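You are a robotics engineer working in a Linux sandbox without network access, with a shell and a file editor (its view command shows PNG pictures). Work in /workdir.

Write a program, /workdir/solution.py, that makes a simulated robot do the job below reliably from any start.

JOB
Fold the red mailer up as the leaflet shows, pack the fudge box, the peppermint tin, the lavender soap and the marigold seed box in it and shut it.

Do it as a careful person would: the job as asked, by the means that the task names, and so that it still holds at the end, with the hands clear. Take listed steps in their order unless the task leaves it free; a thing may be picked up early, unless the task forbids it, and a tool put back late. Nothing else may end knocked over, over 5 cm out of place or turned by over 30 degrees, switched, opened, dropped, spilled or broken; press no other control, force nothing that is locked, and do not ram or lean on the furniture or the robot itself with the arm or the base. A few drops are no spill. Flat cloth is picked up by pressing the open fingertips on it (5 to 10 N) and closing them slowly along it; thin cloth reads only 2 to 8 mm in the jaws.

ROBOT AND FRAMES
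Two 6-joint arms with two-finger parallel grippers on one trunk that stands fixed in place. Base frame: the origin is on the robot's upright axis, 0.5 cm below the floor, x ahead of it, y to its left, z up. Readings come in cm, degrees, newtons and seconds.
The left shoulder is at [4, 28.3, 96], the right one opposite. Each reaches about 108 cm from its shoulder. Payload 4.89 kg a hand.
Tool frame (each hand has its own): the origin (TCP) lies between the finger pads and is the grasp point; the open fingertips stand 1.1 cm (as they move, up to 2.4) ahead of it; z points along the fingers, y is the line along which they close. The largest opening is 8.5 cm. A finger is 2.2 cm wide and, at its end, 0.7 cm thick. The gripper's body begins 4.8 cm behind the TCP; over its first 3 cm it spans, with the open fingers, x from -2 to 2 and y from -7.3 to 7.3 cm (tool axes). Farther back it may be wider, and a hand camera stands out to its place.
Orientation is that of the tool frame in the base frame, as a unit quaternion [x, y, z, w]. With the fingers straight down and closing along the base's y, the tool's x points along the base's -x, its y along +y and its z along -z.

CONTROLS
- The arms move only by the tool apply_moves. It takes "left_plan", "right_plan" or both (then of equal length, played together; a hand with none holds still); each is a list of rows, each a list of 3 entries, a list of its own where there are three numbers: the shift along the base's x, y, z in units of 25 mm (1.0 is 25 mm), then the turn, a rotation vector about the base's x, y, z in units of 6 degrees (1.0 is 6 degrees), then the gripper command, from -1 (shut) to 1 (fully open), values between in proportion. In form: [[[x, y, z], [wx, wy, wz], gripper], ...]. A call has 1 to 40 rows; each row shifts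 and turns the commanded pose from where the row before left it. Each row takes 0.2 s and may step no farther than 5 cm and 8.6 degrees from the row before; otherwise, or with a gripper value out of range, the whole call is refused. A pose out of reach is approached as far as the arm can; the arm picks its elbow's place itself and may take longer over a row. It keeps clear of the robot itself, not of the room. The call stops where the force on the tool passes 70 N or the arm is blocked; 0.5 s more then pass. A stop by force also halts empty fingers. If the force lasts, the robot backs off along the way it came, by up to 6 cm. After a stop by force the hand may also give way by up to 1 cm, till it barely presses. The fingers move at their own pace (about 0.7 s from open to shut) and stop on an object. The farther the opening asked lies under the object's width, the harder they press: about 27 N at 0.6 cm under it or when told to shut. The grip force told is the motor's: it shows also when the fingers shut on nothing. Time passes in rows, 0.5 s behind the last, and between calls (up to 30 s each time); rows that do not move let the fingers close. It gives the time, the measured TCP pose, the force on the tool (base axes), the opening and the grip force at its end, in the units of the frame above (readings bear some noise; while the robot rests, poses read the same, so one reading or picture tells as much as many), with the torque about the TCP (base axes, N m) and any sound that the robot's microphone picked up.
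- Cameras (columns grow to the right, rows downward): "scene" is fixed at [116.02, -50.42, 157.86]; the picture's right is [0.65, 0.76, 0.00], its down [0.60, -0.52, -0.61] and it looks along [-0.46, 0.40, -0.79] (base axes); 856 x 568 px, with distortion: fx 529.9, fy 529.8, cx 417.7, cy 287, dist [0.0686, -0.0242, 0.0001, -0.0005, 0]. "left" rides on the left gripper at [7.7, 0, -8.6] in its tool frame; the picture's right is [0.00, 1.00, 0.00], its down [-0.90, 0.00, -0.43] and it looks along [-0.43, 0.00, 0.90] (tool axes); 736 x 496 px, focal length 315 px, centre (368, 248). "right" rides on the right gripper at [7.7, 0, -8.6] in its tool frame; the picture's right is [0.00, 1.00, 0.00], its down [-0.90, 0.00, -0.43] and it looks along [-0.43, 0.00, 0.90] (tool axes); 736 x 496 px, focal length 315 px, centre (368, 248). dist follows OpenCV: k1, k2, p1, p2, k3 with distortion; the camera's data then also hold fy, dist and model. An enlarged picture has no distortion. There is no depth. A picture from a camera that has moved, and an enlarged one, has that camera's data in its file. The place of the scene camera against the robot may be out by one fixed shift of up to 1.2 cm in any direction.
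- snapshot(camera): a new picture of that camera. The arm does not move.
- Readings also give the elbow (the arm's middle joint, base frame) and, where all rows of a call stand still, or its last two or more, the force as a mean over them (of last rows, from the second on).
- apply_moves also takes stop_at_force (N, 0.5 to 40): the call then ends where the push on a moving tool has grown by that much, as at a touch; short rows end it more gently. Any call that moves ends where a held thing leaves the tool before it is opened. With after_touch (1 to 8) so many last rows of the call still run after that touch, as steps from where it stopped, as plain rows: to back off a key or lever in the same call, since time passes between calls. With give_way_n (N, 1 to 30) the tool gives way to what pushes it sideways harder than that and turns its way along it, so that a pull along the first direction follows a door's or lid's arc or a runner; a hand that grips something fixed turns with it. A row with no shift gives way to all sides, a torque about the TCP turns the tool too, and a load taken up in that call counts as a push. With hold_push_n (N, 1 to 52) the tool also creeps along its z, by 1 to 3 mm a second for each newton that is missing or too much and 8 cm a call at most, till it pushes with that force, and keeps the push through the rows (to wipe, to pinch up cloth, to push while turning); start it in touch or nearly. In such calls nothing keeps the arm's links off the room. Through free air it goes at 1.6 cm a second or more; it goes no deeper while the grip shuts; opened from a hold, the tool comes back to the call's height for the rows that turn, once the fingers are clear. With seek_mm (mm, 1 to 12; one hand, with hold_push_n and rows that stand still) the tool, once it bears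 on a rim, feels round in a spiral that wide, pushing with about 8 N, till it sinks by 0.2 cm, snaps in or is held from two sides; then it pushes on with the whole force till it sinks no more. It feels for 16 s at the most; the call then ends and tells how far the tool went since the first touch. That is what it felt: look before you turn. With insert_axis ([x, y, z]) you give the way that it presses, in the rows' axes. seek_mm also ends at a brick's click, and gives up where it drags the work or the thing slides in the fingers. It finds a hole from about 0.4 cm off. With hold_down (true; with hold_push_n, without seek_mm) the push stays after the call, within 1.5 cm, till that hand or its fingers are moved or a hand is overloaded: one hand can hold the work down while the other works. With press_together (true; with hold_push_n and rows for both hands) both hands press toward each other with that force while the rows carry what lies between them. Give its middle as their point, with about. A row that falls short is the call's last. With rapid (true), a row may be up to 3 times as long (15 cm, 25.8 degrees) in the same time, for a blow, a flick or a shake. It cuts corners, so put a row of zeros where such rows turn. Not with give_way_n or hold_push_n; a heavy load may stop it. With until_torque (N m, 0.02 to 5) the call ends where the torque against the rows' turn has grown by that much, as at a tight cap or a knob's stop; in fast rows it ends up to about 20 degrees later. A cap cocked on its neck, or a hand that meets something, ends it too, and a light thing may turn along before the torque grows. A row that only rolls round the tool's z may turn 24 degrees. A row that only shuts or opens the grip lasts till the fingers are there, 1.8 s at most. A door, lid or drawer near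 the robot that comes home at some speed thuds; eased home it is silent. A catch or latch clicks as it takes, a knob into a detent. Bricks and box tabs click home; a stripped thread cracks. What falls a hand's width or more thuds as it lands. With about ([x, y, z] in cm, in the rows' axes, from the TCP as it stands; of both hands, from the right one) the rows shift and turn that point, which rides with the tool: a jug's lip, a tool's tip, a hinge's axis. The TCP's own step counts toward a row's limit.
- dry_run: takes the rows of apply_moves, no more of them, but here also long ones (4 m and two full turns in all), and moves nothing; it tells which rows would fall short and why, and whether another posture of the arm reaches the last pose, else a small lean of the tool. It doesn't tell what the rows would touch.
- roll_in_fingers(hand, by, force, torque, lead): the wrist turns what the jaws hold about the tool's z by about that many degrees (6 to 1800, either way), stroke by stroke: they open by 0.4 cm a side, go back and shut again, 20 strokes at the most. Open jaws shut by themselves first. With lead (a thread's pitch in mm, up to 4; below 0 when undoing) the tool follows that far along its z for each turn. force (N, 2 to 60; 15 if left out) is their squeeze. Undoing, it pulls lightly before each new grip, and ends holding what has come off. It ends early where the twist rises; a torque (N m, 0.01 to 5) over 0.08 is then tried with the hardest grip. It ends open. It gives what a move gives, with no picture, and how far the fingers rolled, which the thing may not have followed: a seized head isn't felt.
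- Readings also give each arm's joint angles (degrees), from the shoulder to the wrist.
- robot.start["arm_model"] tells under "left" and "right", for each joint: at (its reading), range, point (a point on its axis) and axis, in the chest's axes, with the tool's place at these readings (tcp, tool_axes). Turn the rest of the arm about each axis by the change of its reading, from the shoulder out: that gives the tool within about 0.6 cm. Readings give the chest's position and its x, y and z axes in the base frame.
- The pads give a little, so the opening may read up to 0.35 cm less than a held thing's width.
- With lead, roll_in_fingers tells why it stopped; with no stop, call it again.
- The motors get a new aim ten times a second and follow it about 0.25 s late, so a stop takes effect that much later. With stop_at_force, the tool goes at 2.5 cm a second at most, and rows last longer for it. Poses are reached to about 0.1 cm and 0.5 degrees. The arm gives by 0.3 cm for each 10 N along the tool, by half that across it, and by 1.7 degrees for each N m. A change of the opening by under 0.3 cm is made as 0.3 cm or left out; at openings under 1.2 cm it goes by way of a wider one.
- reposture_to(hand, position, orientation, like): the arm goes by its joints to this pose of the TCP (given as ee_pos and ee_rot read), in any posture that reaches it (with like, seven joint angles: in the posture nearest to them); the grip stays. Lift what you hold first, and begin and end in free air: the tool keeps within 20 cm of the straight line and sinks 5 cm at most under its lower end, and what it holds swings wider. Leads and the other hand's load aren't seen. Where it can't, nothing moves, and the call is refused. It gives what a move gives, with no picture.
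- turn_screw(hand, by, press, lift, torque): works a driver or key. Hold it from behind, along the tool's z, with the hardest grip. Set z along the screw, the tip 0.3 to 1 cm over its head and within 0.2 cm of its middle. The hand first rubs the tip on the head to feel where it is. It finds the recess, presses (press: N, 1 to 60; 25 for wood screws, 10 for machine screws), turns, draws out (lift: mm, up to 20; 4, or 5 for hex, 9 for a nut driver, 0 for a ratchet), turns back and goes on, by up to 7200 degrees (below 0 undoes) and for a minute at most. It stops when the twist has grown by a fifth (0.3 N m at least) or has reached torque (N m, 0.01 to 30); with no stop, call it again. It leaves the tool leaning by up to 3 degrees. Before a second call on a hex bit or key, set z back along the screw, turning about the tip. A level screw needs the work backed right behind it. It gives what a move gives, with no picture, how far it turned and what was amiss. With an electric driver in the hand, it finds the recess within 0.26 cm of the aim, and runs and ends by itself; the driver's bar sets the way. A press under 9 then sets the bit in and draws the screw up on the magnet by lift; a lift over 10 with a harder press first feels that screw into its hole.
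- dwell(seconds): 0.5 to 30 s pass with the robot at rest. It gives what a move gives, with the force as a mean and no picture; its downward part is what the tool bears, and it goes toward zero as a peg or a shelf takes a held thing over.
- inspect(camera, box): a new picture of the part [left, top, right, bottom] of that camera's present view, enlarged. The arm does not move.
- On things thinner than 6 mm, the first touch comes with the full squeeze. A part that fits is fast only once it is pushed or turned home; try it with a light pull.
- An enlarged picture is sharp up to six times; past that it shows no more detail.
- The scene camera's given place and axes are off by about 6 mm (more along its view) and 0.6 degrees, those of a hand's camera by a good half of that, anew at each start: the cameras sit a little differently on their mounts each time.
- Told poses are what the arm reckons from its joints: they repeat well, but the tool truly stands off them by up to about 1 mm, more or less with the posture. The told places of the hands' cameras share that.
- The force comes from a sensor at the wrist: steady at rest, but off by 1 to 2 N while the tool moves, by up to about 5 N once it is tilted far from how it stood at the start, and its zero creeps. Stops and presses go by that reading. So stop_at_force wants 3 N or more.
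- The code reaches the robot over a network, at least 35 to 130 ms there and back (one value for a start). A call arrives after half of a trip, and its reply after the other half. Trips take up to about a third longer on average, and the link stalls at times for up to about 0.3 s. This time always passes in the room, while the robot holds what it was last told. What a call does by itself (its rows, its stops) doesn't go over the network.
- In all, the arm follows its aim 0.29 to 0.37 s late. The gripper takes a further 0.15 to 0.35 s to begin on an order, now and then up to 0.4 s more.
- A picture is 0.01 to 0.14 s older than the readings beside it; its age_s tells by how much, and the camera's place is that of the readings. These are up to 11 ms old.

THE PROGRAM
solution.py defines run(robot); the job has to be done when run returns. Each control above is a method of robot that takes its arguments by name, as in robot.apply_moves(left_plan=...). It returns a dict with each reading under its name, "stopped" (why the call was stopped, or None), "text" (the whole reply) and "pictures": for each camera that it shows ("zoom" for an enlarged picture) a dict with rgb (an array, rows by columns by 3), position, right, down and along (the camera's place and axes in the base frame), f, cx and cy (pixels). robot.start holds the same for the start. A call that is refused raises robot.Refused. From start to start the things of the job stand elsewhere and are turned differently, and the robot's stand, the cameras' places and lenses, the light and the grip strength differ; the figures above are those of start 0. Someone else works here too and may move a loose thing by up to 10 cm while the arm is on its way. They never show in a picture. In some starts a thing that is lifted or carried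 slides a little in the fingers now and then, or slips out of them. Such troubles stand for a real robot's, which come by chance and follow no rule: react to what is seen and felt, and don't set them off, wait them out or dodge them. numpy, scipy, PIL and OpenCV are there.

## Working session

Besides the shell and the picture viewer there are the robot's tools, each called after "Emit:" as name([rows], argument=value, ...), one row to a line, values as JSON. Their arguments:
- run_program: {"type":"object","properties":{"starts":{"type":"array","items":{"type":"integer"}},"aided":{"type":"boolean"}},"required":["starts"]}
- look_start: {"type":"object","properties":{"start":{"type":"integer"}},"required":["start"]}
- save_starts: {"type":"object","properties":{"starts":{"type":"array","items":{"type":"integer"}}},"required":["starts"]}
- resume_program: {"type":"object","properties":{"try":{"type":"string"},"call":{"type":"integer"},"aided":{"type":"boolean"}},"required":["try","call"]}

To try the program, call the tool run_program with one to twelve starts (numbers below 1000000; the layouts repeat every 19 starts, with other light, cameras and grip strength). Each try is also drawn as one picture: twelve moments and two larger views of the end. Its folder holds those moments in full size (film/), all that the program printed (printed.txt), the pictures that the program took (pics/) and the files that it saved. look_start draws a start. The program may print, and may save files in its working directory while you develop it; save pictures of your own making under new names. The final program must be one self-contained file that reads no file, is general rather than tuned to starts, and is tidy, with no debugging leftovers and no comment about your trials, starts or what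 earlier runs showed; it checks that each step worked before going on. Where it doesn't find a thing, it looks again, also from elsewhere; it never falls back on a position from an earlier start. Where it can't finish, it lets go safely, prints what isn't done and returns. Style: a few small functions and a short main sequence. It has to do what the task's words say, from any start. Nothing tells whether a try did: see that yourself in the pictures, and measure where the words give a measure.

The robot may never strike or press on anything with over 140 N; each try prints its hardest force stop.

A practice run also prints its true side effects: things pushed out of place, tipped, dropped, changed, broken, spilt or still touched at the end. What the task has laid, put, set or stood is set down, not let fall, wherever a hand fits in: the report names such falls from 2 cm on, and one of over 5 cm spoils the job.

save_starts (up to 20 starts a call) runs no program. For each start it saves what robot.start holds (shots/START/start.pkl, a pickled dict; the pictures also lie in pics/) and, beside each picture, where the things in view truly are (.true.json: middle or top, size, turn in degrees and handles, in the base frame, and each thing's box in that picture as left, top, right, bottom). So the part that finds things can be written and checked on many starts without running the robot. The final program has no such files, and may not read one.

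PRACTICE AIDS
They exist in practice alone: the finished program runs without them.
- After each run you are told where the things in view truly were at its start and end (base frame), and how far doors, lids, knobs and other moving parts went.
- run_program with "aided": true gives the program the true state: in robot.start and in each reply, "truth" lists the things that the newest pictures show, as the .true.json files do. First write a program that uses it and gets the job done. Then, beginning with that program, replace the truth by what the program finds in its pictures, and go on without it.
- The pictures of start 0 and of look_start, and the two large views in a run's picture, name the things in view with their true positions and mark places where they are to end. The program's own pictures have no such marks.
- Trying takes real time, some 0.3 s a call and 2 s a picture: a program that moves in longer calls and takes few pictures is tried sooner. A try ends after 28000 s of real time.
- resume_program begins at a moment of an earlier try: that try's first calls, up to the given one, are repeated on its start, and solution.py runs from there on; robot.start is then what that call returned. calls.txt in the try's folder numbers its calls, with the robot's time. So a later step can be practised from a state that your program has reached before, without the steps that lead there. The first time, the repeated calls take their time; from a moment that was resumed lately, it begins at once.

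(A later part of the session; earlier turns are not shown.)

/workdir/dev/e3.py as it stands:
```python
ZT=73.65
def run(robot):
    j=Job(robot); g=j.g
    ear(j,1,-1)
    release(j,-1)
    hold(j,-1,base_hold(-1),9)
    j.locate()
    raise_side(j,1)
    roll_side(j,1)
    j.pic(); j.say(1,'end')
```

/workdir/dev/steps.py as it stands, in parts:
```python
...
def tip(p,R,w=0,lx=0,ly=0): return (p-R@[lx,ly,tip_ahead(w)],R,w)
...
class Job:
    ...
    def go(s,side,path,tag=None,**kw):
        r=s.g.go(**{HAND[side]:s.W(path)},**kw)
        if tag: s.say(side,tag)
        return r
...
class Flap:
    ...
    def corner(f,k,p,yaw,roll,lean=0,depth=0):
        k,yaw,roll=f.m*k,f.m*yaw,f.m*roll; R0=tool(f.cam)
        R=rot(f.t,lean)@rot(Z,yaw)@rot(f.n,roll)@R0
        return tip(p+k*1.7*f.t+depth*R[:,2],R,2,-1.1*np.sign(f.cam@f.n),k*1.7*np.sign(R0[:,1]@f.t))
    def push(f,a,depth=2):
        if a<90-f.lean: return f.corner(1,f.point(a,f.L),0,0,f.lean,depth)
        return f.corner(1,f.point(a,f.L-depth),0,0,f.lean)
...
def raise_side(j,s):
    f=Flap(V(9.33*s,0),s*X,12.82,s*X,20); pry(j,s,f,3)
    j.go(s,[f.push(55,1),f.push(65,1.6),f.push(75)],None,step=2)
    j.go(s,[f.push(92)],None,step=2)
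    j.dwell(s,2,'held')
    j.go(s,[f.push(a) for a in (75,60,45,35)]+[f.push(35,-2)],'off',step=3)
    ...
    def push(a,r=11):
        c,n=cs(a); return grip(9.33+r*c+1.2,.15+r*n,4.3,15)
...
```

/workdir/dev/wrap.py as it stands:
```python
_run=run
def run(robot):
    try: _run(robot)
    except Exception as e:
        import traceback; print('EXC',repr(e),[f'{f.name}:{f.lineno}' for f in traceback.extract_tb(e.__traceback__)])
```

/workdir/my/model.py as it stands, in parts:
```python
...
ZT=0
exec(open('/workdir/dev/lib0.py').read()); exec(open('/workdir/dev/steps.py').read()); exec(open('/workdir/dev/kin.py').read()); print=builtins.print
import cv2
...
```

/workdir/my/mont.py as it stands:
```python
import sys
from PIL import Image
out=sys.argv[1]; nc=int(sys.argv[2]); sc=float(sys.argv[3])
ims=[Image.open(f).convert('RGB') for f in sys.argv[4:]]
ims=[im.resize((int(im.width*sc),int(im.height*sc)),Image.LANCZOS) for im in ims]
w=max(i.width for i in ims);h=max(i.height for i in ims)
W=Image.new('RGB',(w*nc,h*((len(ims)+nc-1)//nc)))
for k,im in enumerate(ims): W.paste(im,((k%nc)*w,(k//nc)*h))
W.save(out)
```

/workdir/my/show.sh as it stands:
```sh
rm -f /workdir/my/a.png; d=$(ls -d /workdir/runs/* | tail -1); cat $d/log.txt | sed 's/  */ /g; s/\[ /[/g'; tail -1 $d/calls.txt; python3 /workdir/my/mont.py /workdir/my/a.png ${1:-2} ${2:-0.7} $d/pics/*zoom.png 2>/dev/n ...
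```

```bash
cd /workdir && sh my/show.sh 4 0.42 | grep -v "^.hold\]"
```

```text
[off] t=171.1 d=[0 0 0] F=[-3 -2 -1] w=0.0 hold=25.0 [0. 0.1 0.1] -66.0 0 bw=76 fw=80 lbe=85 lfe=89 rbe=87 rfe=90
resync
 table -0.16 F [-0.3 -0.4 -0.3]
 edge -0.04 F [8.9 0.8 -0.2]
[pried] t=192.2 d=[4 0 1] F=[7 -2 1] w=2.0 hold=25.6 [-0.2 0.1 0.1] -66.0 0 riw=8 rwt=7
[45] t=194.4 d=[0 0 -1] F=[-2 0 -1] w=2.0 hold=26.3 [-0.1 0. 0.1] -66.0 0 riw=-2 rwt=2
[held] t=200.1 d=[1 0 0] F=[-2 0 -1] w=2.0 hold=26.3 [-0.1 0. 0.1] -66.0 0 
[off] t=202.7 d=[0 0 -1] F=[-2 -1 0] w=2.0 hold=25.8 [-0.1 0. 0.1] -66.0 0 
[at side] t=206.7 d=[0 0 0] F=[-1 0 0] w=4.29 hold=26.1 [-0.1 0. 0.1] -66.0 0 
[up] t=208.9 d=[0 1 0] F=[-2 0 0] w=4.29 hold=26.0 [-0.1 0. 0.1] -66.0 0 
[roll 8.5 11] t=210.5 d=[0 0 0] F=[-1 0 0] w=4.29 hold=26.3 [-0.1 0. 0.1] -66.0 0 
[roll 6.5 10] t=212.1 d=[0 0 0] F=[-2 -1 0] w=4.29 hold=26.2 [-0.1 0. 0.1] -66.0 0 
[roll 5 8.5] t=213.6 d=[0 0 0] F=[-2 0 1] w=5.0 hold=26.2 [-0.1 0. 0.1] -66.0 0 
[roll 4.6 7] t=215.0 d=[0 1 0] F=[-2 -1 0] w=5.4 hold=26.1 [-0.1 0. 0.1] -66.0 0 
[roll 4.9 5.5] t=216.5 d=[0 0 0] F=[-1 0 0] w=5.4 hold=25.6 [-0.1 0. 0.1] -66.0 0 
[roll 5.8 4.2] t=217.7 d=[0 1 0] F=[-1 0 0] w=4.22 hold=26.1 [-0.1 0. 0.1] -66.0 0 
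[roll 7 3.2] t=219.7 d=[0 0 0] F=[0 0 0] w=2.81 hold=26.0 [-0.1 0. 0.1] -66.0 0 
[roll 8.3 3] t=220.8 d=[-1 0 0] F=[-1 0 0] w=1.29 hold=25.9 [-0.1 0. 0.1] -66.0 0 
[roll 9 3] t=222.8 d=[0 1 0] F=[-1 0 2] w=0.33 hold=26.1 [-0.1 0. 0.1] -66.0 0 
[released] t=226.1 d=[0 0 0] F=[0 -1 0] w=3.0 hold=25.8 [-0.1 0. 0.1] -66.0 0 
[end] t=226.1 d=[0 0 0] F=[0 -1 0] w=3.0 hold=25.8 [-0.1 0. 0.1] -66.0 0 
106 226.2 s inspect
```

View /workdir/my/a.png

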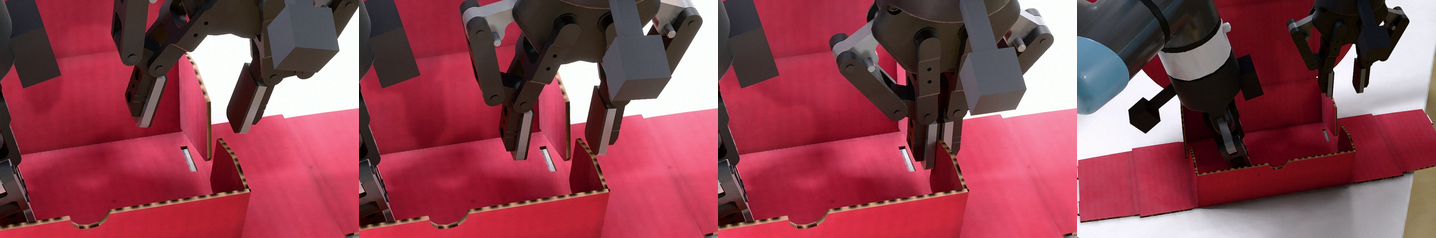

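```bash
cd /workdir && python3 - <<'EOF'
s=open('/workdir/dev/steps.py').read()
s=s.replace("k,yaw,roll=f.m*k,f.m*yaw,f.m*roll;","k,yaw,roll=f.m*k,f.m*yaw*1.3,f.m*roll*1.3;")
s=s.replace("tip(p+k*1.7*f.t+depth*R[:,2],R,2,-1.1*np.sign(f.cam@f.n),k*1.7*","tip(p+k*1.35*f.t+depth*R[:,2],R,1.3,-1.1*np.sign(f.cam@f.n),k*1.35*")
s=s.replace("    j.go(s,[f.push(92)]","    if j.g.T['right outer wall']['now']<30: raise RuntimeError('flat')\n    j.go(s,[f.push(92)]")
open('/workdir/dev/steps.py','w').write(s)
EOF
cat dev/lib0.py dev/steps.py dev/e3.py dev/wrap.py > solution.py
```

```text
(no output)
```

Emit:
resume_program(try="022_start55", call=70, aided=true)

```text
start 55: the program ran to its end; ended at 226 s after 36 calls; force stops 0; side effects: gift box is still touched; picture: runs/024_start55/film.png
truly, at the start (base frame, cm): red mailer middle [54.5, 0.7, 73.8], turned -109.0 degrees; fudge box middle [34.1, -12.2, 74.6], turned 161.0 degrees; red mailer inside top [54.8, 0.6, 74.0], turned -109.0 degrees; peppermint tin middle [37.5, 14.6, 74.5], turned 40.0 degrees; lavender soap middle [94.4, 14.3, 74.7], turned -48.0 degrees; marigold seed box middle [105.2, -10.5, 74.5], turned 95.0 degrees; mailer leaflet middle [72.0, 36.1, 86.9], turned -4.0 degrees; red mailer left inner wall middle [60.8, 19.0, 73.8], turned to 0.0 degrees (shut 90.0, open 0.0); red mailer left wall top middle [59.7, 15.8, 73.8], turned to 0.0 degrees (shut 90.0, open 0.0); red mailer right inner wall middle [48.1, -17.7, 73.8], turned to -0.0 degrees (shut 90.0, open 0.0); red mailer left outer wall middle [58.6, 12.5, 73.8], turned to -0.0 degrees (shut 90.0, open 0.0); red mailer left front ear middle [50.0, 14.4, 73.8], turned to -0.0 degrees (shut 90.0, open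 0.0); red mailer right back ear middle [58.9, -13.0, 73.8], turned to 0.0 degrees (shut 90.0, open 0.0); red mailer right wall top middle [49.2, -14.4, 73.8], turned to -0.0 degrees (shut 90.0, open 0.0); red mailer right lid wing middle [67.5, -15.0, 73.8], turned to 0.0 degrees (shut 90.0, open 0.0); red mailer right outer wall middle [50.4, -11.1, 73.8], turned to -0.0 degrees (shut 90.0, open 0.0)
truly, at the end (base frame, cm): red mailer middle [58.2, -2.3, 73.8], turned -66.0 degrees; fudge box middle [31.3, -6.9, 74.6], turned 159.0 degrees; red mailer inside top [58.5, -2.2, 74.0], turned -66.0 degrees; peppermint tin middle [37.5, 14.6, 74.5], turned 40.0 degrees; red mailer right inner wall middle [62.4, -11.9, 80.8], turned to 68.5 degrees (shut 90.0, open 0.0); red mailer left front ear middle [51.1, 4.4, 77.2], turned to 89.2 degrees (shut 90.0, open 0.0); red mailer left back ear middle [57.9, 7.6, 77.2], turned to 85.1 degrees (shut 90.0, open 0.0); red mailer front wall middle [52.5, -4.8, 76.9], turned to 80.5 degrees (shut 90.0, open 0.0); red mailer back wall middle [63.9, 0.2, 76.9], turned to 79.0 degrees (shut 90.0, open 0.0); red mailer right wall top middle [63.5, -14.4, 79.1], turned to 34.7 degrees (shut 90.0, open 0.0); red mailer right lid wing middle [69.6, -8.8, 85.4], turned to 0.1 degrees (shut 90.0, open 0.0); red mailer left outer wall middle [53.1, 9.1, 73.8], turned to 0.2 degrees (shut 90.0, open 0.0); red mailer right front ear middle [58.5, -12.0, 77.2], turned to 89.5 degrees (shut 90.0, open 0.0); red mailer right back ear middle [65.3, -9.1, 77.2], turned to 87.2 degrees (shut 90.0, open 0.0); red mailer right outer wall middle [62.7, -12.6, 76.3], turned to 51.9 degrees (shut 90.0, open 0.0); red mailer lid middle [65.3, 0.9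, 85.4], turned to 0.8 degrees (shut 90.0, open 0.0)
truly, parts that move: red mailer left inner wall turns from 90 (shut) to 0 (open) degrees: 0 at the start, 0 to 0.4 on the way, 0.3 at the end; red mailer left wall top turns from 90 (shut) to 0 (open) degrees: 0 at the start, -0.4 to 0 on the way, -0.4 at the end; red mailer right inner wall turns from 90 (shut) to 0 (open) degrees: -0 at the start, -0 to 124.7 on the way, 68.5 at the end; red mailer left outer wall turns from 90 (shut) to 0 (open) degrees: -0 at the start, -0 to 0.2 on the way, 0.2 at the end; red mailer left front ear turns from 90 (shut) to 0 (open) degrees: -0 at the start, -0 to 89.3 on the way, 89.2 at the end; red mailer right back ear turns from 90 (shut) to 0 (open) degrees: 0 at the start, 0 to 103 on the way, 87.2 at the end; red mailer right wall top turns from 90 (shut) to 0 (open) degrees: -0 at the start, -0.3 to 70.2 on the way, 34.7 at the end; red mailer right lid wing turns from 90 (shut) to 0 (open) degrees: 0 at the start, 0 to 0.1 on the way, 0.1 at the end
```

```bash
cd /workdir && sh my/show.sh 4 0.42 | grep -v "^.hold\]"
```

```text
[off] t=171.1 d=[1 0 0] F=[-3 -2 -1] w=0.0 hold=25.0 [0. 0.1 0.1] -66.0 0 bw=76 fw=80 lbe=85 lfe=89 rbe=87 rfe=90
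resync
 table -0.27 F [0.3 0.2 -0.2]
 edge -0.02 F [9.2 -0.4 0.1]
[pried] t=190.6 d=[2 0 1] F=[2 -1 0] w=1.29 hold=26.2 [-0.1 0. 0.1] -66.0 0 riw=8 row=3 rwt=8
[45] t=192.7 d=[1 0 0] F=[-1 0 -1] w=1.29 hold=25.3 [-0.1 0. 0.1] -66.0 0 riw=12 row=32 rwt=13
[held] t=198.5 d=[0 0 -1] F=[-1 -1 -1] w=1.29 hold=25.3 [-0.1 0. 0.1] -66.0 0 riw=6 row=87 rwt=6
[off] t=201.1 d=[0 -1 0] F=[-2 0 -1] w=1.29 hold=25.3 [-0.1 0. 0.1] -66.0 0 riw=1 rwt=1
[at side] t=205.1 d=[0 0 -1] F=[-1 -1 0] w=4.29 hold=25.7 [-0.1 0. 0.1] -66.0 0 row=44
[up] t=207.2 d=[0 0 -1] F=[-1 -1 0] w=4.29 hold=25.5 [-0.1 0. 0.1] -66.0 0 riw=3 row=86 rwt=4
[roll 8.5 11] t=208.8 d=[1 0 0] F=[0 0 0] w=4.29 hold=25.4 [-0.1 0. 0.1] -66.0 0 rbe=92 rfe=92 riw=8 row=91 rwt=9
[roll 6.5 10] t=210.4 d=[1 0 0] F=[0 -1 1] w=4.29 hold=25.1 [-0.1 0. 0.1] -66.0 0 rbe=101 rfe=106 riw=13 row=93 rwt=24
[roll 5 8.5] t=212.0 d=[1 0 0] F=[0 -1 1] w=5.0 hold=25.5 [-0.1 0. 0.1] -66.0 0 rwt=49
[roll 4.6 7] t=213.4 d=[1 0 0] F=[-2 0 2] w=5.4 hold=25.3 [-0.1 0. 0.1] -66.0 0 rbe=103 rfe=98 row=91 rwt=70
[roll 4.9 5.5] t=215.6 d=[1 0 0] F=[-2 0 3] w=5.11 hold=25.3 [-0.1 0. 0.1] -66.0 0 rbe=97 rfe=91 riw=46 row=90 rwt=62
[roll 5.8 4.2] t=217.4 d=[1 0 1] F=[-1 0 3] w=4.25 hold=25.7 [-0.1 0. 0.1] -66.0 0 rbe=90 riw=74 rwt=57
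[roll 7 3.2] t=218.7 d=[-1 0 3] F=[-4 -3 8] w=2.85 hold=24.5 [0. 0.1 0.1] -66.0 0 riw=99 rwt=50
[roll 8.3 3] t=220.6 d=[-2 0 3] F=[-6 -1 9] w=1.78 hold=24.5 [0.2 0.1 0.1] -66.0 0 rfe=90 riw=116 rwt=48
[roll 9 3] t=222.0 d=[1 1 3] F=[0 -1 8] w=0.89 hold=24.4 [0.2 0.1 0.1] -66.0 0 bw=78 riw=125 rwt=54
[released] t=226.2 d=[1 0 -1] F=[0 0 0] w=3.03 hold=24.8 [0.2 0.1 0.1] -66.0 0 rbe=87 riw=68 row=52 rwt=35
[end] t=226.2 d=[1 0 -1] F=[0 0 0] w=3.03 hold=24.8 [0.2 0.1 0.1] -66.0 0 
106 226.3 s inspect
```

View /workdir/my/a.png

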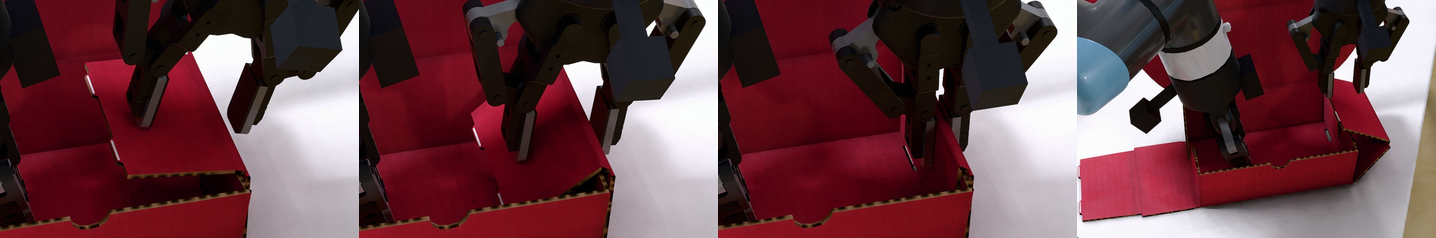

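```bash
cd /workdir; ls; ls runs; cat dev/lib0.py; cat dev/steps.py
```

```text
dev
my
pics
runs
shots
solution.py
start0
002_start12
004_start3
005_start3
006_start3
007_start16
007_start22
008_start22
009_start22
010_start55
011_start55
012_start55
013_start55
014_start55
015_start55
016_start55
017_start55
018_start55
019_start55
020_start55
021_start55
022_start55
023_start55
024_start55
import time
import numpy as np
from scipy.spatial.transform import Rotation as Rot
np.set_printoptions(precision=2, suppress=True, linewidth=200)
HANDS=('left','right')
def unit(v):
    v=np.asarray(v,float); return v/np.linalg.norm(v)
def rot(axis,deg): return Rot.from_rotvec(unit(axis)*np.radians(deg)).as_matrix()
X,Y,Z=np.eye(3)
def frame(z,x):
    z=unit(z); x=np.asarray(x,float); x=unit(x-z*(x@z)); return np.column_stack([x,np.cross(z,x),z])
def tip_ahead(w):
    return np.sqrt(5.75**2-(w/2-0.57)**2)-3.3
class Rig:
    def __init__(s,robot):
        s.robot=robot; s.T={}; s.take(robot.start); s.sync()
        s.w={h:(8.5 if s.r[h+'_gripper_width']>8.3 else 0 if s.r[h+'_gripper_width']<0.5 else s.r[h+'_gripper_width']) for h in HANDS}
    def take(s,r):
        if 'left_ee_pos' in r: s.r=r
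        s.fresh=set()
        for t in r.get('truth',[]): s.T[t['name'].replace('red mailer ','')]=t; s.fresh.add(t['name'].replace('red mailer ',''))
    def sync(s):
        s.p={h:np.array(s.r[h+'_ee_pos']) for h in HANDS}
        s.R={h:Rot.from_quat(s.r[h+'_ee_rot']).as_matrix() for h in HANDS}
    def rows(s,h,path,step,turn):
        p,R,w=s.p[h],s.R[h],s.w[h]; out=[]
        for (p1,R1,w1) in path:
            d=np.asarray(p1)-p; rv=np.degrees(Rot.from_matrix(R1@R.T).as_rotvec())
            n=int(max(1,np.ceil(np.linalg.norm(d)/step),np.ceil(np.linalg.norm(rv)/turn)))
            for k in range(n): out.append([(d/n/2.5).tolist(),(rv/n/6).tolist(),float(np.clip(w1/4.25-1,-1,1))])
            p,R,w=np.asarray(p1,float),R1,w1
        s.p[h],s.R[h],s.w[h]=p,R,w
        return out
    def go(s,step=3.5,turn=8,left=None,right=None,**kw):
        plans={h:s.rows(h,pa,step,turn) for h,pa in (('left',left),('right',right)) if pa}
        n=max(map(len,plans.values()))
        for h,pl in plans.items(): pl+= [[[0,0,0],[0,0,0],pl[-1][2]]]*(n-len(pl))
        for k in range(0,n,40):
            r=s.robot.apply_moves(**{h+'_plan':pl[k:k+40] for h,pl in plans.items()},**kw)
            s.take(r)
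            if r['stopped']:
                print('STOP',r['stopped']); s.sync()
                if 'stop_at_force' not in kw: raise RuntimeError('stop')
                return r
            if any(np.linalg.norm(s.p[h]-r[h+'_ee_pos'])>2.5 for h in plans) and k+40>=n: raise RuntimeError('short')
        return r
    def mailer(s):
        m=s.T['red mailer']; return np.array(m['centre']),rot(Z,m['yaw'])
    def say(s,tag,names=None):
        r=s.r; m=s.T.get('red mailer')
        print(f"[{tag}] t={r['time_s']}",*[f"{h[0]}: d={np.array(r[h+'_ee_pos'])-s.p[h]} F={r[h+'_ft_force']}" for h in HANDS],
            m['centre'],m['yaw'],m['tilt'],' '.join(''.join(x[0] for x in n.split())+'='+str(t['now']) for n,t in s.T.items() if 'now' in t and n in s.fresh and abs(t['now'])>0.5))
_log=None
def print(*a):
    global _log
    import builtins
    if _log is None: _log=open('log.txt','w')
    builtins.print(*a,file=_log,flush=True)
def zoom(robot,cam,camname,p,half):
    d=np.asarray(p)-cam['position']; z=d@cam['along']
    u=cam['cx']+cam['f']*(d@cam['right'])/z; v=cam['cy']+cam['f']*(d@cam['down'])/z
    h=half*cam['f']/z; H,W=cam['rgb'].shape[:2]
    return robot.inspect(camera=camname,box=[int(max(0,u-1.5*h)),int(max(0,v-h)),int(min(W,u+1.5*h)),int(min(H,v+h))])
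HAND={1:'right',-1:'left'}
def V(x,y,z=0.): return np.array([x,y,z],float)
def cs(a): return np.cos(np.radians(a)),np.sin(np.radians(a))
def tool(cam,lean=V(0,0)):
    R=frame(-Z,cam); n=np.linalg.norm(lean)
    return rot(np.cross(Z,lean),n)@R if n>1e-6 else R
def tip(p,R,w=0,lx=0,ly=0): return (p-R@[lx,ly,tip_ahead(w)],R,w)
def up(pose,dz): return (pose[0]+dz*Z,pose[1],pose[2])
def at_z(pose,z): return up(pose,z+2.4-pose[0][2])
class Job:
    def __init__(s,robot):
        s.robot=robot; s.g=Rig(robot); s.zt=ZT
        s.sc=robot.start['pictures'].get('scene')
        if s.sc is None:
            r=robot.snapshot(camera='scene'); s.g.take(r); s.sc=r['pictures']['scene']
        s.locate()
    def locate(s):
        c,M=s.g.mailer(); s.o=V(c[0],c[1],s.zt); s.M=M
    def W(s,path): return [(s.o+s.M@p,s.M@R,w) for p,R,w in path]
    def go(s,side,path,tag=None,**kw):
        r=s.g.go(**{HAND[side]:s.W(path)},**kw)
        if tag: s.say(side,tag)
        return r
    def here(s,side):
        h=HAND[side]; return (s.M.T@(s.g.p[h]-s.o),s.M.T@s.g.R[h],s.g.w[h])
    def say(s,side,tag):
        g=s.g; r=g.r; h=HAND[side]; m=g.T['red mailer']
        extra=[l[:150] for l in r['text'].split('\n') if not l.startswith(('left_','right_','time','chest','stops so','left joints','right joints'))]
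        print(f"[{tag}] t={r['time_s']} d={(s.M.T@(np.array(r[h+'_ee_pos'])-g.p[h])*10).round().astype(int)} F={(s.M.T@r[h+'_ft_force']).round().astype(int)} w={r[h+'_gripper_width']} hold={r[HAND[-side]+'_ft_force'][2]}",
            (s.M.T@(m['centre']-s.o)).round(1),m['yaw'],m['tilt'],s.news(),*extra)
        if np.linalg.norm((m['centre']-s.o)[:2])>1.5 and m['tilt']<20: raise RuntimeError('moved')
    def news(s):
        old=s.__dict__.setdefault('old',{}); out=[]
        for n,t in sorted(s.g.T.items()):
            if 'now' in t and abs(t['now']-old.get(n,0))>1.5: old[n]=t['now']; out.append(''.join(x[0] for x in n.split())+'='+str(round(t['now'])))
        return ' '.join(out)
    def dwell(s,side,t,tag=None):
        s.g.take(s.robot.dwell(seconds=t))
        if tag: s.say(side,tag)
    def pic(s,p=V(0,0,6),half=14): s.g.take(zoom(s.robot,s.sc,'scene',s.o+s.M@p,half))
    def travel(s,side,pose,z):
        a=s.here(side)
        A,B=at_z(a,max(z,a[0][2]-2.4)),at_z(pose,max(z,pose[0][2]-2.4))
        base=s.M.T@(V(6,-42*side,96)-s.o)
        def split(q):
            zz=-q[1][:,2]; h=np.hypot(zz[0],zz[1]); lean=V(zz[0],zz[1])/(h+1e-9)*np.degrees(np.arctan2(h,zz[2]))
            x=(rot(np.cross(Z,lean),-np.linalg.norm(lean))@q[1] if h>1e-6 else q[1])[:,0]
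            b=base-q[0]; b0=np.degrees(np.arctan2(-b[1],-b[0]))+180
            return np.r_[q[0],lean,b0+(np.degrees(np.arctan2(x[1],x[0]))-b0+180)%360-180]
        u,v=split(A),split(B); out=[A]
        n=int(1+max(abs(u[6]-v[6]),np.linalg.norm(u[3:6]-v[3:6]))//40)
        for k in range(1,n):
            m=u+(v-u)*k/n; out.append((m[:3],tool(V(*cs(m[6])),m[3:6]),pose[2]))
        return out+[B,pose]

def side_hold(s): return tip(V(17.5*s,0,0.3),tool(s*X,25*s*X),7.5,1.1)
def base_hold(s): return tip(V(4*s,0,0.3),tool(s*X,15*s*X),2.5,1.1)
def wide_hold(e,x,y,lean): return tip(V(x,y,0.3),tool(e*Y,lean*e*Y),6,1.1)
def lag(j,s): return j.M.T@(np.array(j.g.r[HAND[s]+'_ee_pos'])-j.g.p[HAND[s]])
def force(j,s): return j.M.T@j.g.r[HAND[s]+'_ft_force']
def hold(j,s,pose,z=12):
    j.go(s,j.travel(s,up(pose,1.2),z))
    j.go(s,[up(pose,-1.3)],'hold',step=0.7)
def release(j,s,dz=2.5):
    p,R,w=j.here(s)
    try: j.go(s,[(p+1.0*Z,R,w),(p+dz*Z,R,w+0.6)],step=0.8)
    except RuntimeError: j.go(s,[(p+dz*Z,R,w+0.6)],step=0.8)
    if np.linalg.norm(lag(j,s))>0.35: j.g.p[HAND[s]]=np.array(j.g.r[HAND[s]+'_ee_pos']); print('resync')
class Flap:
    def __init__(f,hinge,n,L,cam,lean,m=1):
        f.H,f.n,f.L,f.cam,f.lean,f.m=hinge,n,L,cam,lean,m; f.t=np.cross(Z,n)
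    def point(f,a,r):
        c,s=cs(a); return f.H+(r*c+.15*s)*f.n+(.15+r*s-.15*c)*Z
    def corner(f,k,p,yaw,roll,lean=0,depth=0):
        k,yaw,roll=f.m*k,f.m*yaw*1.3,f.m*roll*1.3; R0=tool(f.cam)
        R=rot(f.t,lean)@rot(Z,yaw)@rot(f.n,roll)@R0
        return tip(p+k*1.35*f.t+depth*R[:,2],R,1.3,-1.1*np.sign(f.cam@f.n),k*1.35*np.sign(R0[:,1]@f.t))
    def push(f,a,depth=2):
        if a<90-f.lean: return f.corner(1,f.point(a,f.L),0,0,f.lean,depth)
        return f.corner(1,f.point(a,f.L-depth),0,0,f.lean)
def pry(j,s,f,z=10,press=0.22):
    e=f.point(0,f.L); n=f.n
    j.go(s,j.travel(s,f.corner(1,e+n+Z,10,0),z)); d0=lag(j,s); F0=force(j,s)
    j.go(s,[f.corner(1,e+.8*n-.25*Z,10,0)],step=0.4)
    z=lag(j,s)[2]-d0[2]-.25; print('  table',round(z,2),'F',(force(j,s)-F0).round(1))
    if force(j,s)[2]-F0[2]>1.5: f.H=f.H+z*Z; e=e+z*Z
    j.go(s,[f.corner(1,e+.8*n-.03*Z,10,0),f.corner(1,e-.4*n-.03*Z,10,0)],None,step=0.3)
    d=lag(j,s)-d0; print('  edge',round(d@n-.4,2),'F',(force(j,s)-F0).round(1))
    f.H=f.H+(d@n-.4)*n; r=f.L-press; e=f.point(0,r)
    j.go(s,[f.corner(1,e-.03*Z,10,0),f.corner(1,e+.62*Z,10,11)],None,step=0.6,turn=5)
    path=[f.corner(1,e+.62*Z,0,11),f.corner(-1,e-.03*Z,-10,11)]
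    for h,k in ((1,.3),(1.6,.7),(2.2,1)):
        path.append(f.corner(-1,f.point(np.degrees(np.arcsin(h/r)),r),-10*(1-k),11*(1-k),f.lean*k,.55))
    j.go(s,path,'pried',step=0.6,turn=5)
    j.go(s,[f.corner(1,f.point(a,r),0,0,f.lean,.55) for a in range(10,46,5) if r*cs(a)[1]>2.4],'45',step=2.5)
def bear(j,s,pose):
    j.go(s,[pose])
    for _ in range(2):
        d=lag(j,s); j.go(s,[(pose[0]-d*min(1,1/np.linalg.norm(d)),)+pose[1:]])
    j.dwell(s,3,'held')
def front_wall(j,s,x):
    f=Flap(V(x,-5.65),-Y,6.25,-Y,25); pry(j,s,f,press=.3)
    j.go(s,[f.push(55,1.2)]+[f.push(a,1.6) for a in (70,85,100,115,128,141)],step=1.5)
    bear(j,s,f.push(154,1.5))
    j.go(s,[f.push(a,1.6) for a in (140,120,100,80,66)]+[f.push(55,-2)],'off',step=2)
def back_flap(s,x): return Flap(V(x,5.65),Y,22.8,-Y,12,s)
def swing(pose,pivot,axis,deg):
    R=rot(axis,deg); return (pivot+R@(pose[0]-pivot),R@pose[1],pose[2])
def wide(pose,w): return (pose[0],pose[1],w)
def back_off(pose,d): return (pose[0]-d*pose[1][:,2],pose[1],pose[2])
def crease_back(j,s,x,wall=88,top=70):
    FH,BH=V(0,-5.65,.15),V(0,5.65,.15)
    def pinch(b,w): return swing(swing(tip(V(x,-5.65,3.4),tool(s*X),0),FH,-X,wall-90-b*.4),BH,-X,b)[:2]+(w,)
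    j.go(s,j.travel(s,back_off(pinch(0,4),5),8)+[pinch(0,4)])
    j.go(s,[pinch(0,0)],'pinched')
    j.go(s,[pinch(b,0) for b in np.linspace(0,top,9)[1:]],'lifted')
    j.dwell(s,2,'held'); j.pic()
    j.go(s,[pinch(b,0) for b in np.linspace(top,36,5)[1:]],'down')
    release(j,-s); j.go(-s,[back_off(j.here(-s),4),up(back_off(j.here(-s),4),18)],'holder off')
    j.go(s,[pinch(b,0) for b in np.linspace(36,0,5)[1:]],'down')
    hold(j,-s,side_hold(-s),14)
    j.go(s,[pinch(0,3)]); j.go(s,[back_off(pinch(0,3),5)],'let go')
def back_over(j,s,x):
    f=back_flap(s,x)
    j.go(s,j.travel(s,(f.push(18,0)[0]+Y,)+f.push(18)[1:],17))
    j.go(s,[f.push(a,1) for a in range(20,61,10)]+[f.push(a) for a in range(70,111,10)],'110',step=4)
    j.go(s,[f.push(120,5),f.push(130,9),f.push(134,14),f.push(136,17.8)],'over',step=3)
    bear(j,s,f.push(154,17.8)); j.pic()
    j.go(s,[f.push(130,17),f.push(115,9)]+[f.push(a) for a in range(100,69,-10)]+[f.push(70,-4)],'off',step=4)
def ear(j,s,e,wall=86,top=140):
    hy=5.65+2.5/np.tan(np.radians(wall))
    def pose(a):
        c,n=cs(a); r=np.interp(a,[-58,-30,15],[6.1,4.4,4])
        return tip(V(s*(9+r*c),e*(hy-r*n),2.6),rot(Z,-s*np.interp(a,[0,135],[0,30])*(e>0))@tool(-Y,50*s*X))
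    start=pose(-58); out=(start[0]+4*s*X,start[1],0)
    gate=tip(V(17*s,0,3),start[1])
    j.go(s,[gate,out,start])
    j.go(s,[pose(a) for a in (-30,-5,15,35,55,75)],step=1.6)
    j.go(s,[pose(a) for a in (90,105,120,top)],step=1.6)
    j.dwell(s,4)
    j.go(s,[pose(a) for a in (120,105,90,75,60,45)]+[gate],'off',step=2)
def raise_side(j,s):
    f=Flap(V(9.33*s,0),s*X,12.82,s*X,20); pry(j,s,f,3)
    j.go(s,[f.push(55,1),f.push(65,1.6),f.push(75)],None,step=2)
    if j.g.T['right outer wall']['now']<30: raise RuntimeError('flat')
    j.go(s,[f.push(92)],None,step=2)
    j.dwell(s,2,'held')
    j.go(s,[f.push(a) for a in (75,60,45,35)]+[f.push(35,-2)],'off',step=3)
def roll_side(j,s):
    def grip(xi,z,w,lean):
        R=tool(-Y,V(s*lean,0)); k=np.sign(R[0,1]*s)
        return tip(V(s*xi,-0.3,z),R,w,0,-k*w/2)
    def push(a,r=11):
        c,n=cs(a); return grip(9.33+r*c+1.2,.15+r*n,4.3,15)
    j.go(s,j.travel(s,push(35,15),8)+[push(35,11)],'at side')
    j.go(s,[push(a) for a in (50,65,80,90)],'up',step=2)
    for xi,z,w,lean in ((8.5,11,4.3,15),(6.5,10,4.3,15),(5,8.5,5,15),(4.6,7,5.4,15),(4.9,5.5,5.2,12),(5.8,4.2,4.2,6),(7,3.2,2.8,0),(8.3,3,1.3,0),(9,3,0,0)):
        j.go(s,[grip(xi,z,w,lean)]*2,f'roll {xi} {z}',step=1)
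        if z in (7,4.2) or w==0: j.pic(V(8*s,0,5),7)
    j.go(s,[grip(7.5,3,3,0)]*4); j.go(s,[grip(7.5,10,3,0)],'released')
```

```bash
cd /workdir; cat dev/e1.py; echo ------; cat dev/e2.py; echo ------; cat dev/e3.py; echo -----; cat dev/wrap.py; echo -----; cat dev/kin.py; echo -----; cat my/show.sh; echo ----; cat my/fake.py
```

```text
ZT=73.65
def run(robot):
    j=Job(robot); g=j.g
    RR=tool(-Y)
    cr=tip(V(14.08+1.4,-5.7-1.15,0.05),RR); cl=tip(V(-14.08-1.4,5.7+1.15,0.05),RR)
    cr=tip(V(14.08+.75,-5.7-1.15,0.05),RR); cl=tip(V(-14.08-.75,5.7+1.15,0.05),RR)
    off=lambda p,d:(p[0]+d,p[1],p[2])
    g.go(left=j.W([off(cl,V(-.7,.7,10)),off(cl,V(-.7,.7,1))]),right=j.W([off(cr,V(.7,-.7,10)),off(cr,V(.7,-.7,1))]))
    g.go(left=j.W([off(cl,V(-.7,.7,0)),cl]),right=j.W([off(cr,V(.7,-.7,0)),cr]),step=0.5)
    o0,M0=j.o.copy(),j.M.copy(); L=[];R=[]
    for f in np.linspace(0,1,16)[1:]:
        j.o=o0+f*(V(57,-2,ZT)-o0); j.M=rot(Z,44*f)@M0; L+=j.W([cl]); R+=j.W([cr])
    g.go(left=L,right=R); j.say(1,'caged')
    g.go(left=j.W([off(cl,V(-.7,.7,0.2)),off(cl,V(-.7,.7,5))]),right=j.W([off(cr,V(.7,-.7,0.2)),off(cr,V(.7,-.7,5))])); j.say(1,'free')
    j.locate()
    hold(j,-1,wide_hold(1,3.5,3.5,35),5)
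    front_wall(j,1,3.5)
    j.locate()
    j.go(-1,[up(j.here(-1),5),tip(V(-5,22,8),tool(-X))])
    hold(j,1,wide_hold(-1,-2,0.5,15),9)
    back_wall(j,-1,-3.5)
    hold(j,1,side_hold(1),9)
    j.locate()
    back_over(j,-1,-3.5)
    j.locate()
    j.go(-1,[tip(V(-20,8,26),tool(-Y)),tip(V(-18,0,10),tool(-X,-35*X))])
    ear(j,-1,1); ear(j,-1,-1)
    j.pic()
------
ZT=73.65
def run(robot):
    j=Job(robot); g=j.g
    front_wall(j,1,3.5)
    release(j,-1); j.locate()
    hold(j,-1,wide_hold(1,-3,10.8,35),2)
    crease_back(j,1,4.5)
    j.locate()
    hold(j,1,side_hold(1),9)
    release(j,-1)
    back_over(j,-1,-3.5)
    j.locate()
    j.go(-1,[tip(V(-20,8,26),tool(-Y)),tip(V(-18,0,10),tool(-Y,-50*X))])
    ear(j,-1,1); ear(j,-1,-1)
    hold(j,-1,side_hold(-1),5)
    release(j,1)
    j.locate()
    j.go(1,j.travel(1,tip(V(18,0,8),tool(-Y,50*X)),8))
    ear(j,1,1); ear(j,1,-1)
    release(j,-1)
    j.pic(); j.say(1,'end')
    hold(j,-1,base_hold(-1),9)
    j.locate()
    raise_side(j,1)
    roll_side(j,1)
    j.pic(); j.say(1,'end')
------
ZT=73.65
def run(robot):
    j=Job(robot); g=j.g
    ear(j,1,-1)
    release(j,-1)
    hold(j,-1,base_hold(-1),9)
    j.locate()
    raise_side(j,1)
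    roll_side(j,1)
    j.pic(); j.say(1,'end')
-----
_run=run
def run(robot):
    try: _run(robot)
    except Exception as e:
        import traceback; print('EXC',repr(e),[f'{f.name}:{f.lineno}' for f in traceback.extract_tb(e.__traceback__)])
-----
def arm(side,p,R):
    """Joint angles, link points and reach margin (vectorised). side=+1 right."""
    m=np.array([1,side,1.]); B=np.array([6,-42,96.])
    z=R[...,2]*m; x=R[...,0]*m; W=p*m-24.2*z-B
    dot=lambda a,b:(a*b).sum(-1)
    psi=np.arctan2(W[...,1],W[...,0])-np.arcsin(np.minimum(1,13.4/np.hypot(W[...,0],W[...,1])))
    e=np.stack([np.cos(psi),np.sin(psi),0*psi],-1); n=np.cross(Z,e)
    a=np.cross(z,n); a/=np.linalg.norm(a,axis=-1,keepdims=True)+1e-9
    P=W-10*a; r,h=dot(P,e),P[...,2]; d=np.hypot(r,h)
    q3=np.arccos(np.clip((d*d-42.5**2-39.2**2)/(2*42.5*39.2),-1,1))
    q2=np.arctan2(r,h)-np.arctan2(39.2*np.sin(q3),42.5+39.2*np.cos(q3))
    q4=q2+q3+np.arctan2(a[...,2],dot(a,e))
    q6=np.arctan2(dot(np.cross(x,a),z),-dot(a,x))
    q=np.degrees(np.stack([psi,q2,q3,q4,np.arccos(np.clip(dot(z,n),-1,1)),q6],-1))
    E=42.5*(np.sin(q2)[...,None]*e+np.cos(q2)[...,None]*Z)
    pts=np.stack([E+0.7*n,P-12.7*n,P,W],-2)
    return q,(pts+B)*m,81.7-d
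def spheres(side,p,R,w):
    q,J,reach=arm(side,p,R); E,F,P,W=(J[...,k,:] for k in range(4))
    out=[(E+(F-E)*f,5) for f in (0,.2,.4,.6,.8,1)]+[((F+P)/2,4.5),(P,6),(W,6)]
    t=tip_ahead(w)
    loc=[(0,0,-17,4.2),(0,0,-13,4.2),(0,0,-9.5,4),(8.3,0,-9.8,2.2),(5,0,-10,1.7),(-4.5,0,-9,1.9)]
    for k in(-1,1): loc+=[(0,k*(w/2+.4),t-1.1,1.1),(0,k*(w/2+1),t-3.2,1.4),(0,k*(w/3+2.4),-3.5,1.9),(0,k*(w/8+4.3),-6.2,2.1)]
    out+=[(p+R@np.array(l[:3]),l[3]) for l in loc]
    return np.stack([c for c,_ in out],-2),np.array([r for _,r in out])
-----
rm -f /workdir/my/a.png; d=$(ls -d /workdir/runs/* | tail -1); cat $d/log.txt | sed 's/  */ /g; s/\[ /[/g'; tail -1 $d/calls.txt; python3 /workdir/my/mont.py /workdir/my/a.png ${1:-2} ${2:-0.7} $d/pics/*zoom.png 2>/dev/null
----
"""offline run of solution.py: reach and hand-hand clearance. usage: fake.py x y yaw [lastrun]"""
import sys,pickle,builtins,numpy as np
ns={}; exec(open('/workdir/solution.py').read(),ns); exec(open('/workdir/dev/kin.py').read(),ns)
ns['print']=lambda *a:None
Rot=ns['Rot']
class F:
    def __init__(s):
        s.start=pickle.load(open('/workdir/shots/55/start.pkl','rb')); s.n=0
        s.start['truth']=[dict(name='red mailer',centre=[float(sys.argv[1]),float(sys.argv[2]),73.8],yaw=float(sys.argv[3]),tilt=0)]
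        s.p={h:np.array(s.start[h+'_ee_pos']) for h in('left','right')}; s.R={h:Rot.from_quat(s.start[h+'_ee_rot']).as_matrix() for h in s.p}; s.w={h:8.5 for h in s.p}
    def reply(s):
        r=dict(s.start); s.n+=1
        for h in s.p: r[h+'_ee_pos']=s.p[h].tolist(); r[h+'_ee_rot']=Rot.from_matrix(s.R[h]).as_quat().tolist(); r[h+'_gripper_width']=s.w[h]
        return r
    def dwell(s,**k): return s.reply()
    inspect=snapshot=dwell
    def apply_moves(s,left_plan=None,right_plan=None,**k):
        gap=reach=99;q6=0;q5=0;q4=[999,-999];low=99
        for i in range(len(left_plan or right_plan)):
            S=[]
            for h,sd,pl in(('left',-1,left_plan),('right',1,right_plan)):
                if pl:
                    d,rv,g=pl[i]; s.p[h]=s.p[h]+2.5*np.array(d); s.R[h]=Rot.from_rotvec(np.radians(6*np.array(rv))).as_matrix()@s.R[h]; s.w[h]=(g+1)*4.25
                    q,_,m=ns['arm'](sd,s.p[h],s.R[h]); reach=min(reach,m); q6=max(q6,abs(q[5])); q5=max(q5,abs(q[4]-90)); q4=[min(q4[0],q[3]),max(q4[1],q[3])]
                S.append(ns['spheres'](sd,s.p[h],s.R[h],s.w[h]))
                low=min(low,(S[-1][0][:15,2]-S[-1][1][:15]).min()-73.65)
            D=np.linalg.norm(S[0][0][:,None]-S[1][0],axis=-1)-S[0][1][:,None]-S[1][1]
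            if D.min()<gap: gap=D.min(); who=np.unravel_index(D.argmin(),D.shape)
        if gap<1.5 or reach<1.5 or q6>165 or q5>70 or q4[0]<-55 or q4[1]>260 or low<1.5:
            import traceback; st=[f'{f.name}:{f.lineno}' for f in traceback.extract_stack()[1:-1] if f.name!='go']
            builtins.print(s.n+1,st,f'gap {gap:.1f} {int(who[0]),int(who[1])} reach {reach:.1f} q6 {q6:.0f} q5 {q5:.0f} q4 {q4[0]:.0f} {q4[1]:.0f} low {low:.1f}')
        return s.reply()
f=F(); ns['run'](f); builtins.print('calls',f.n)
```

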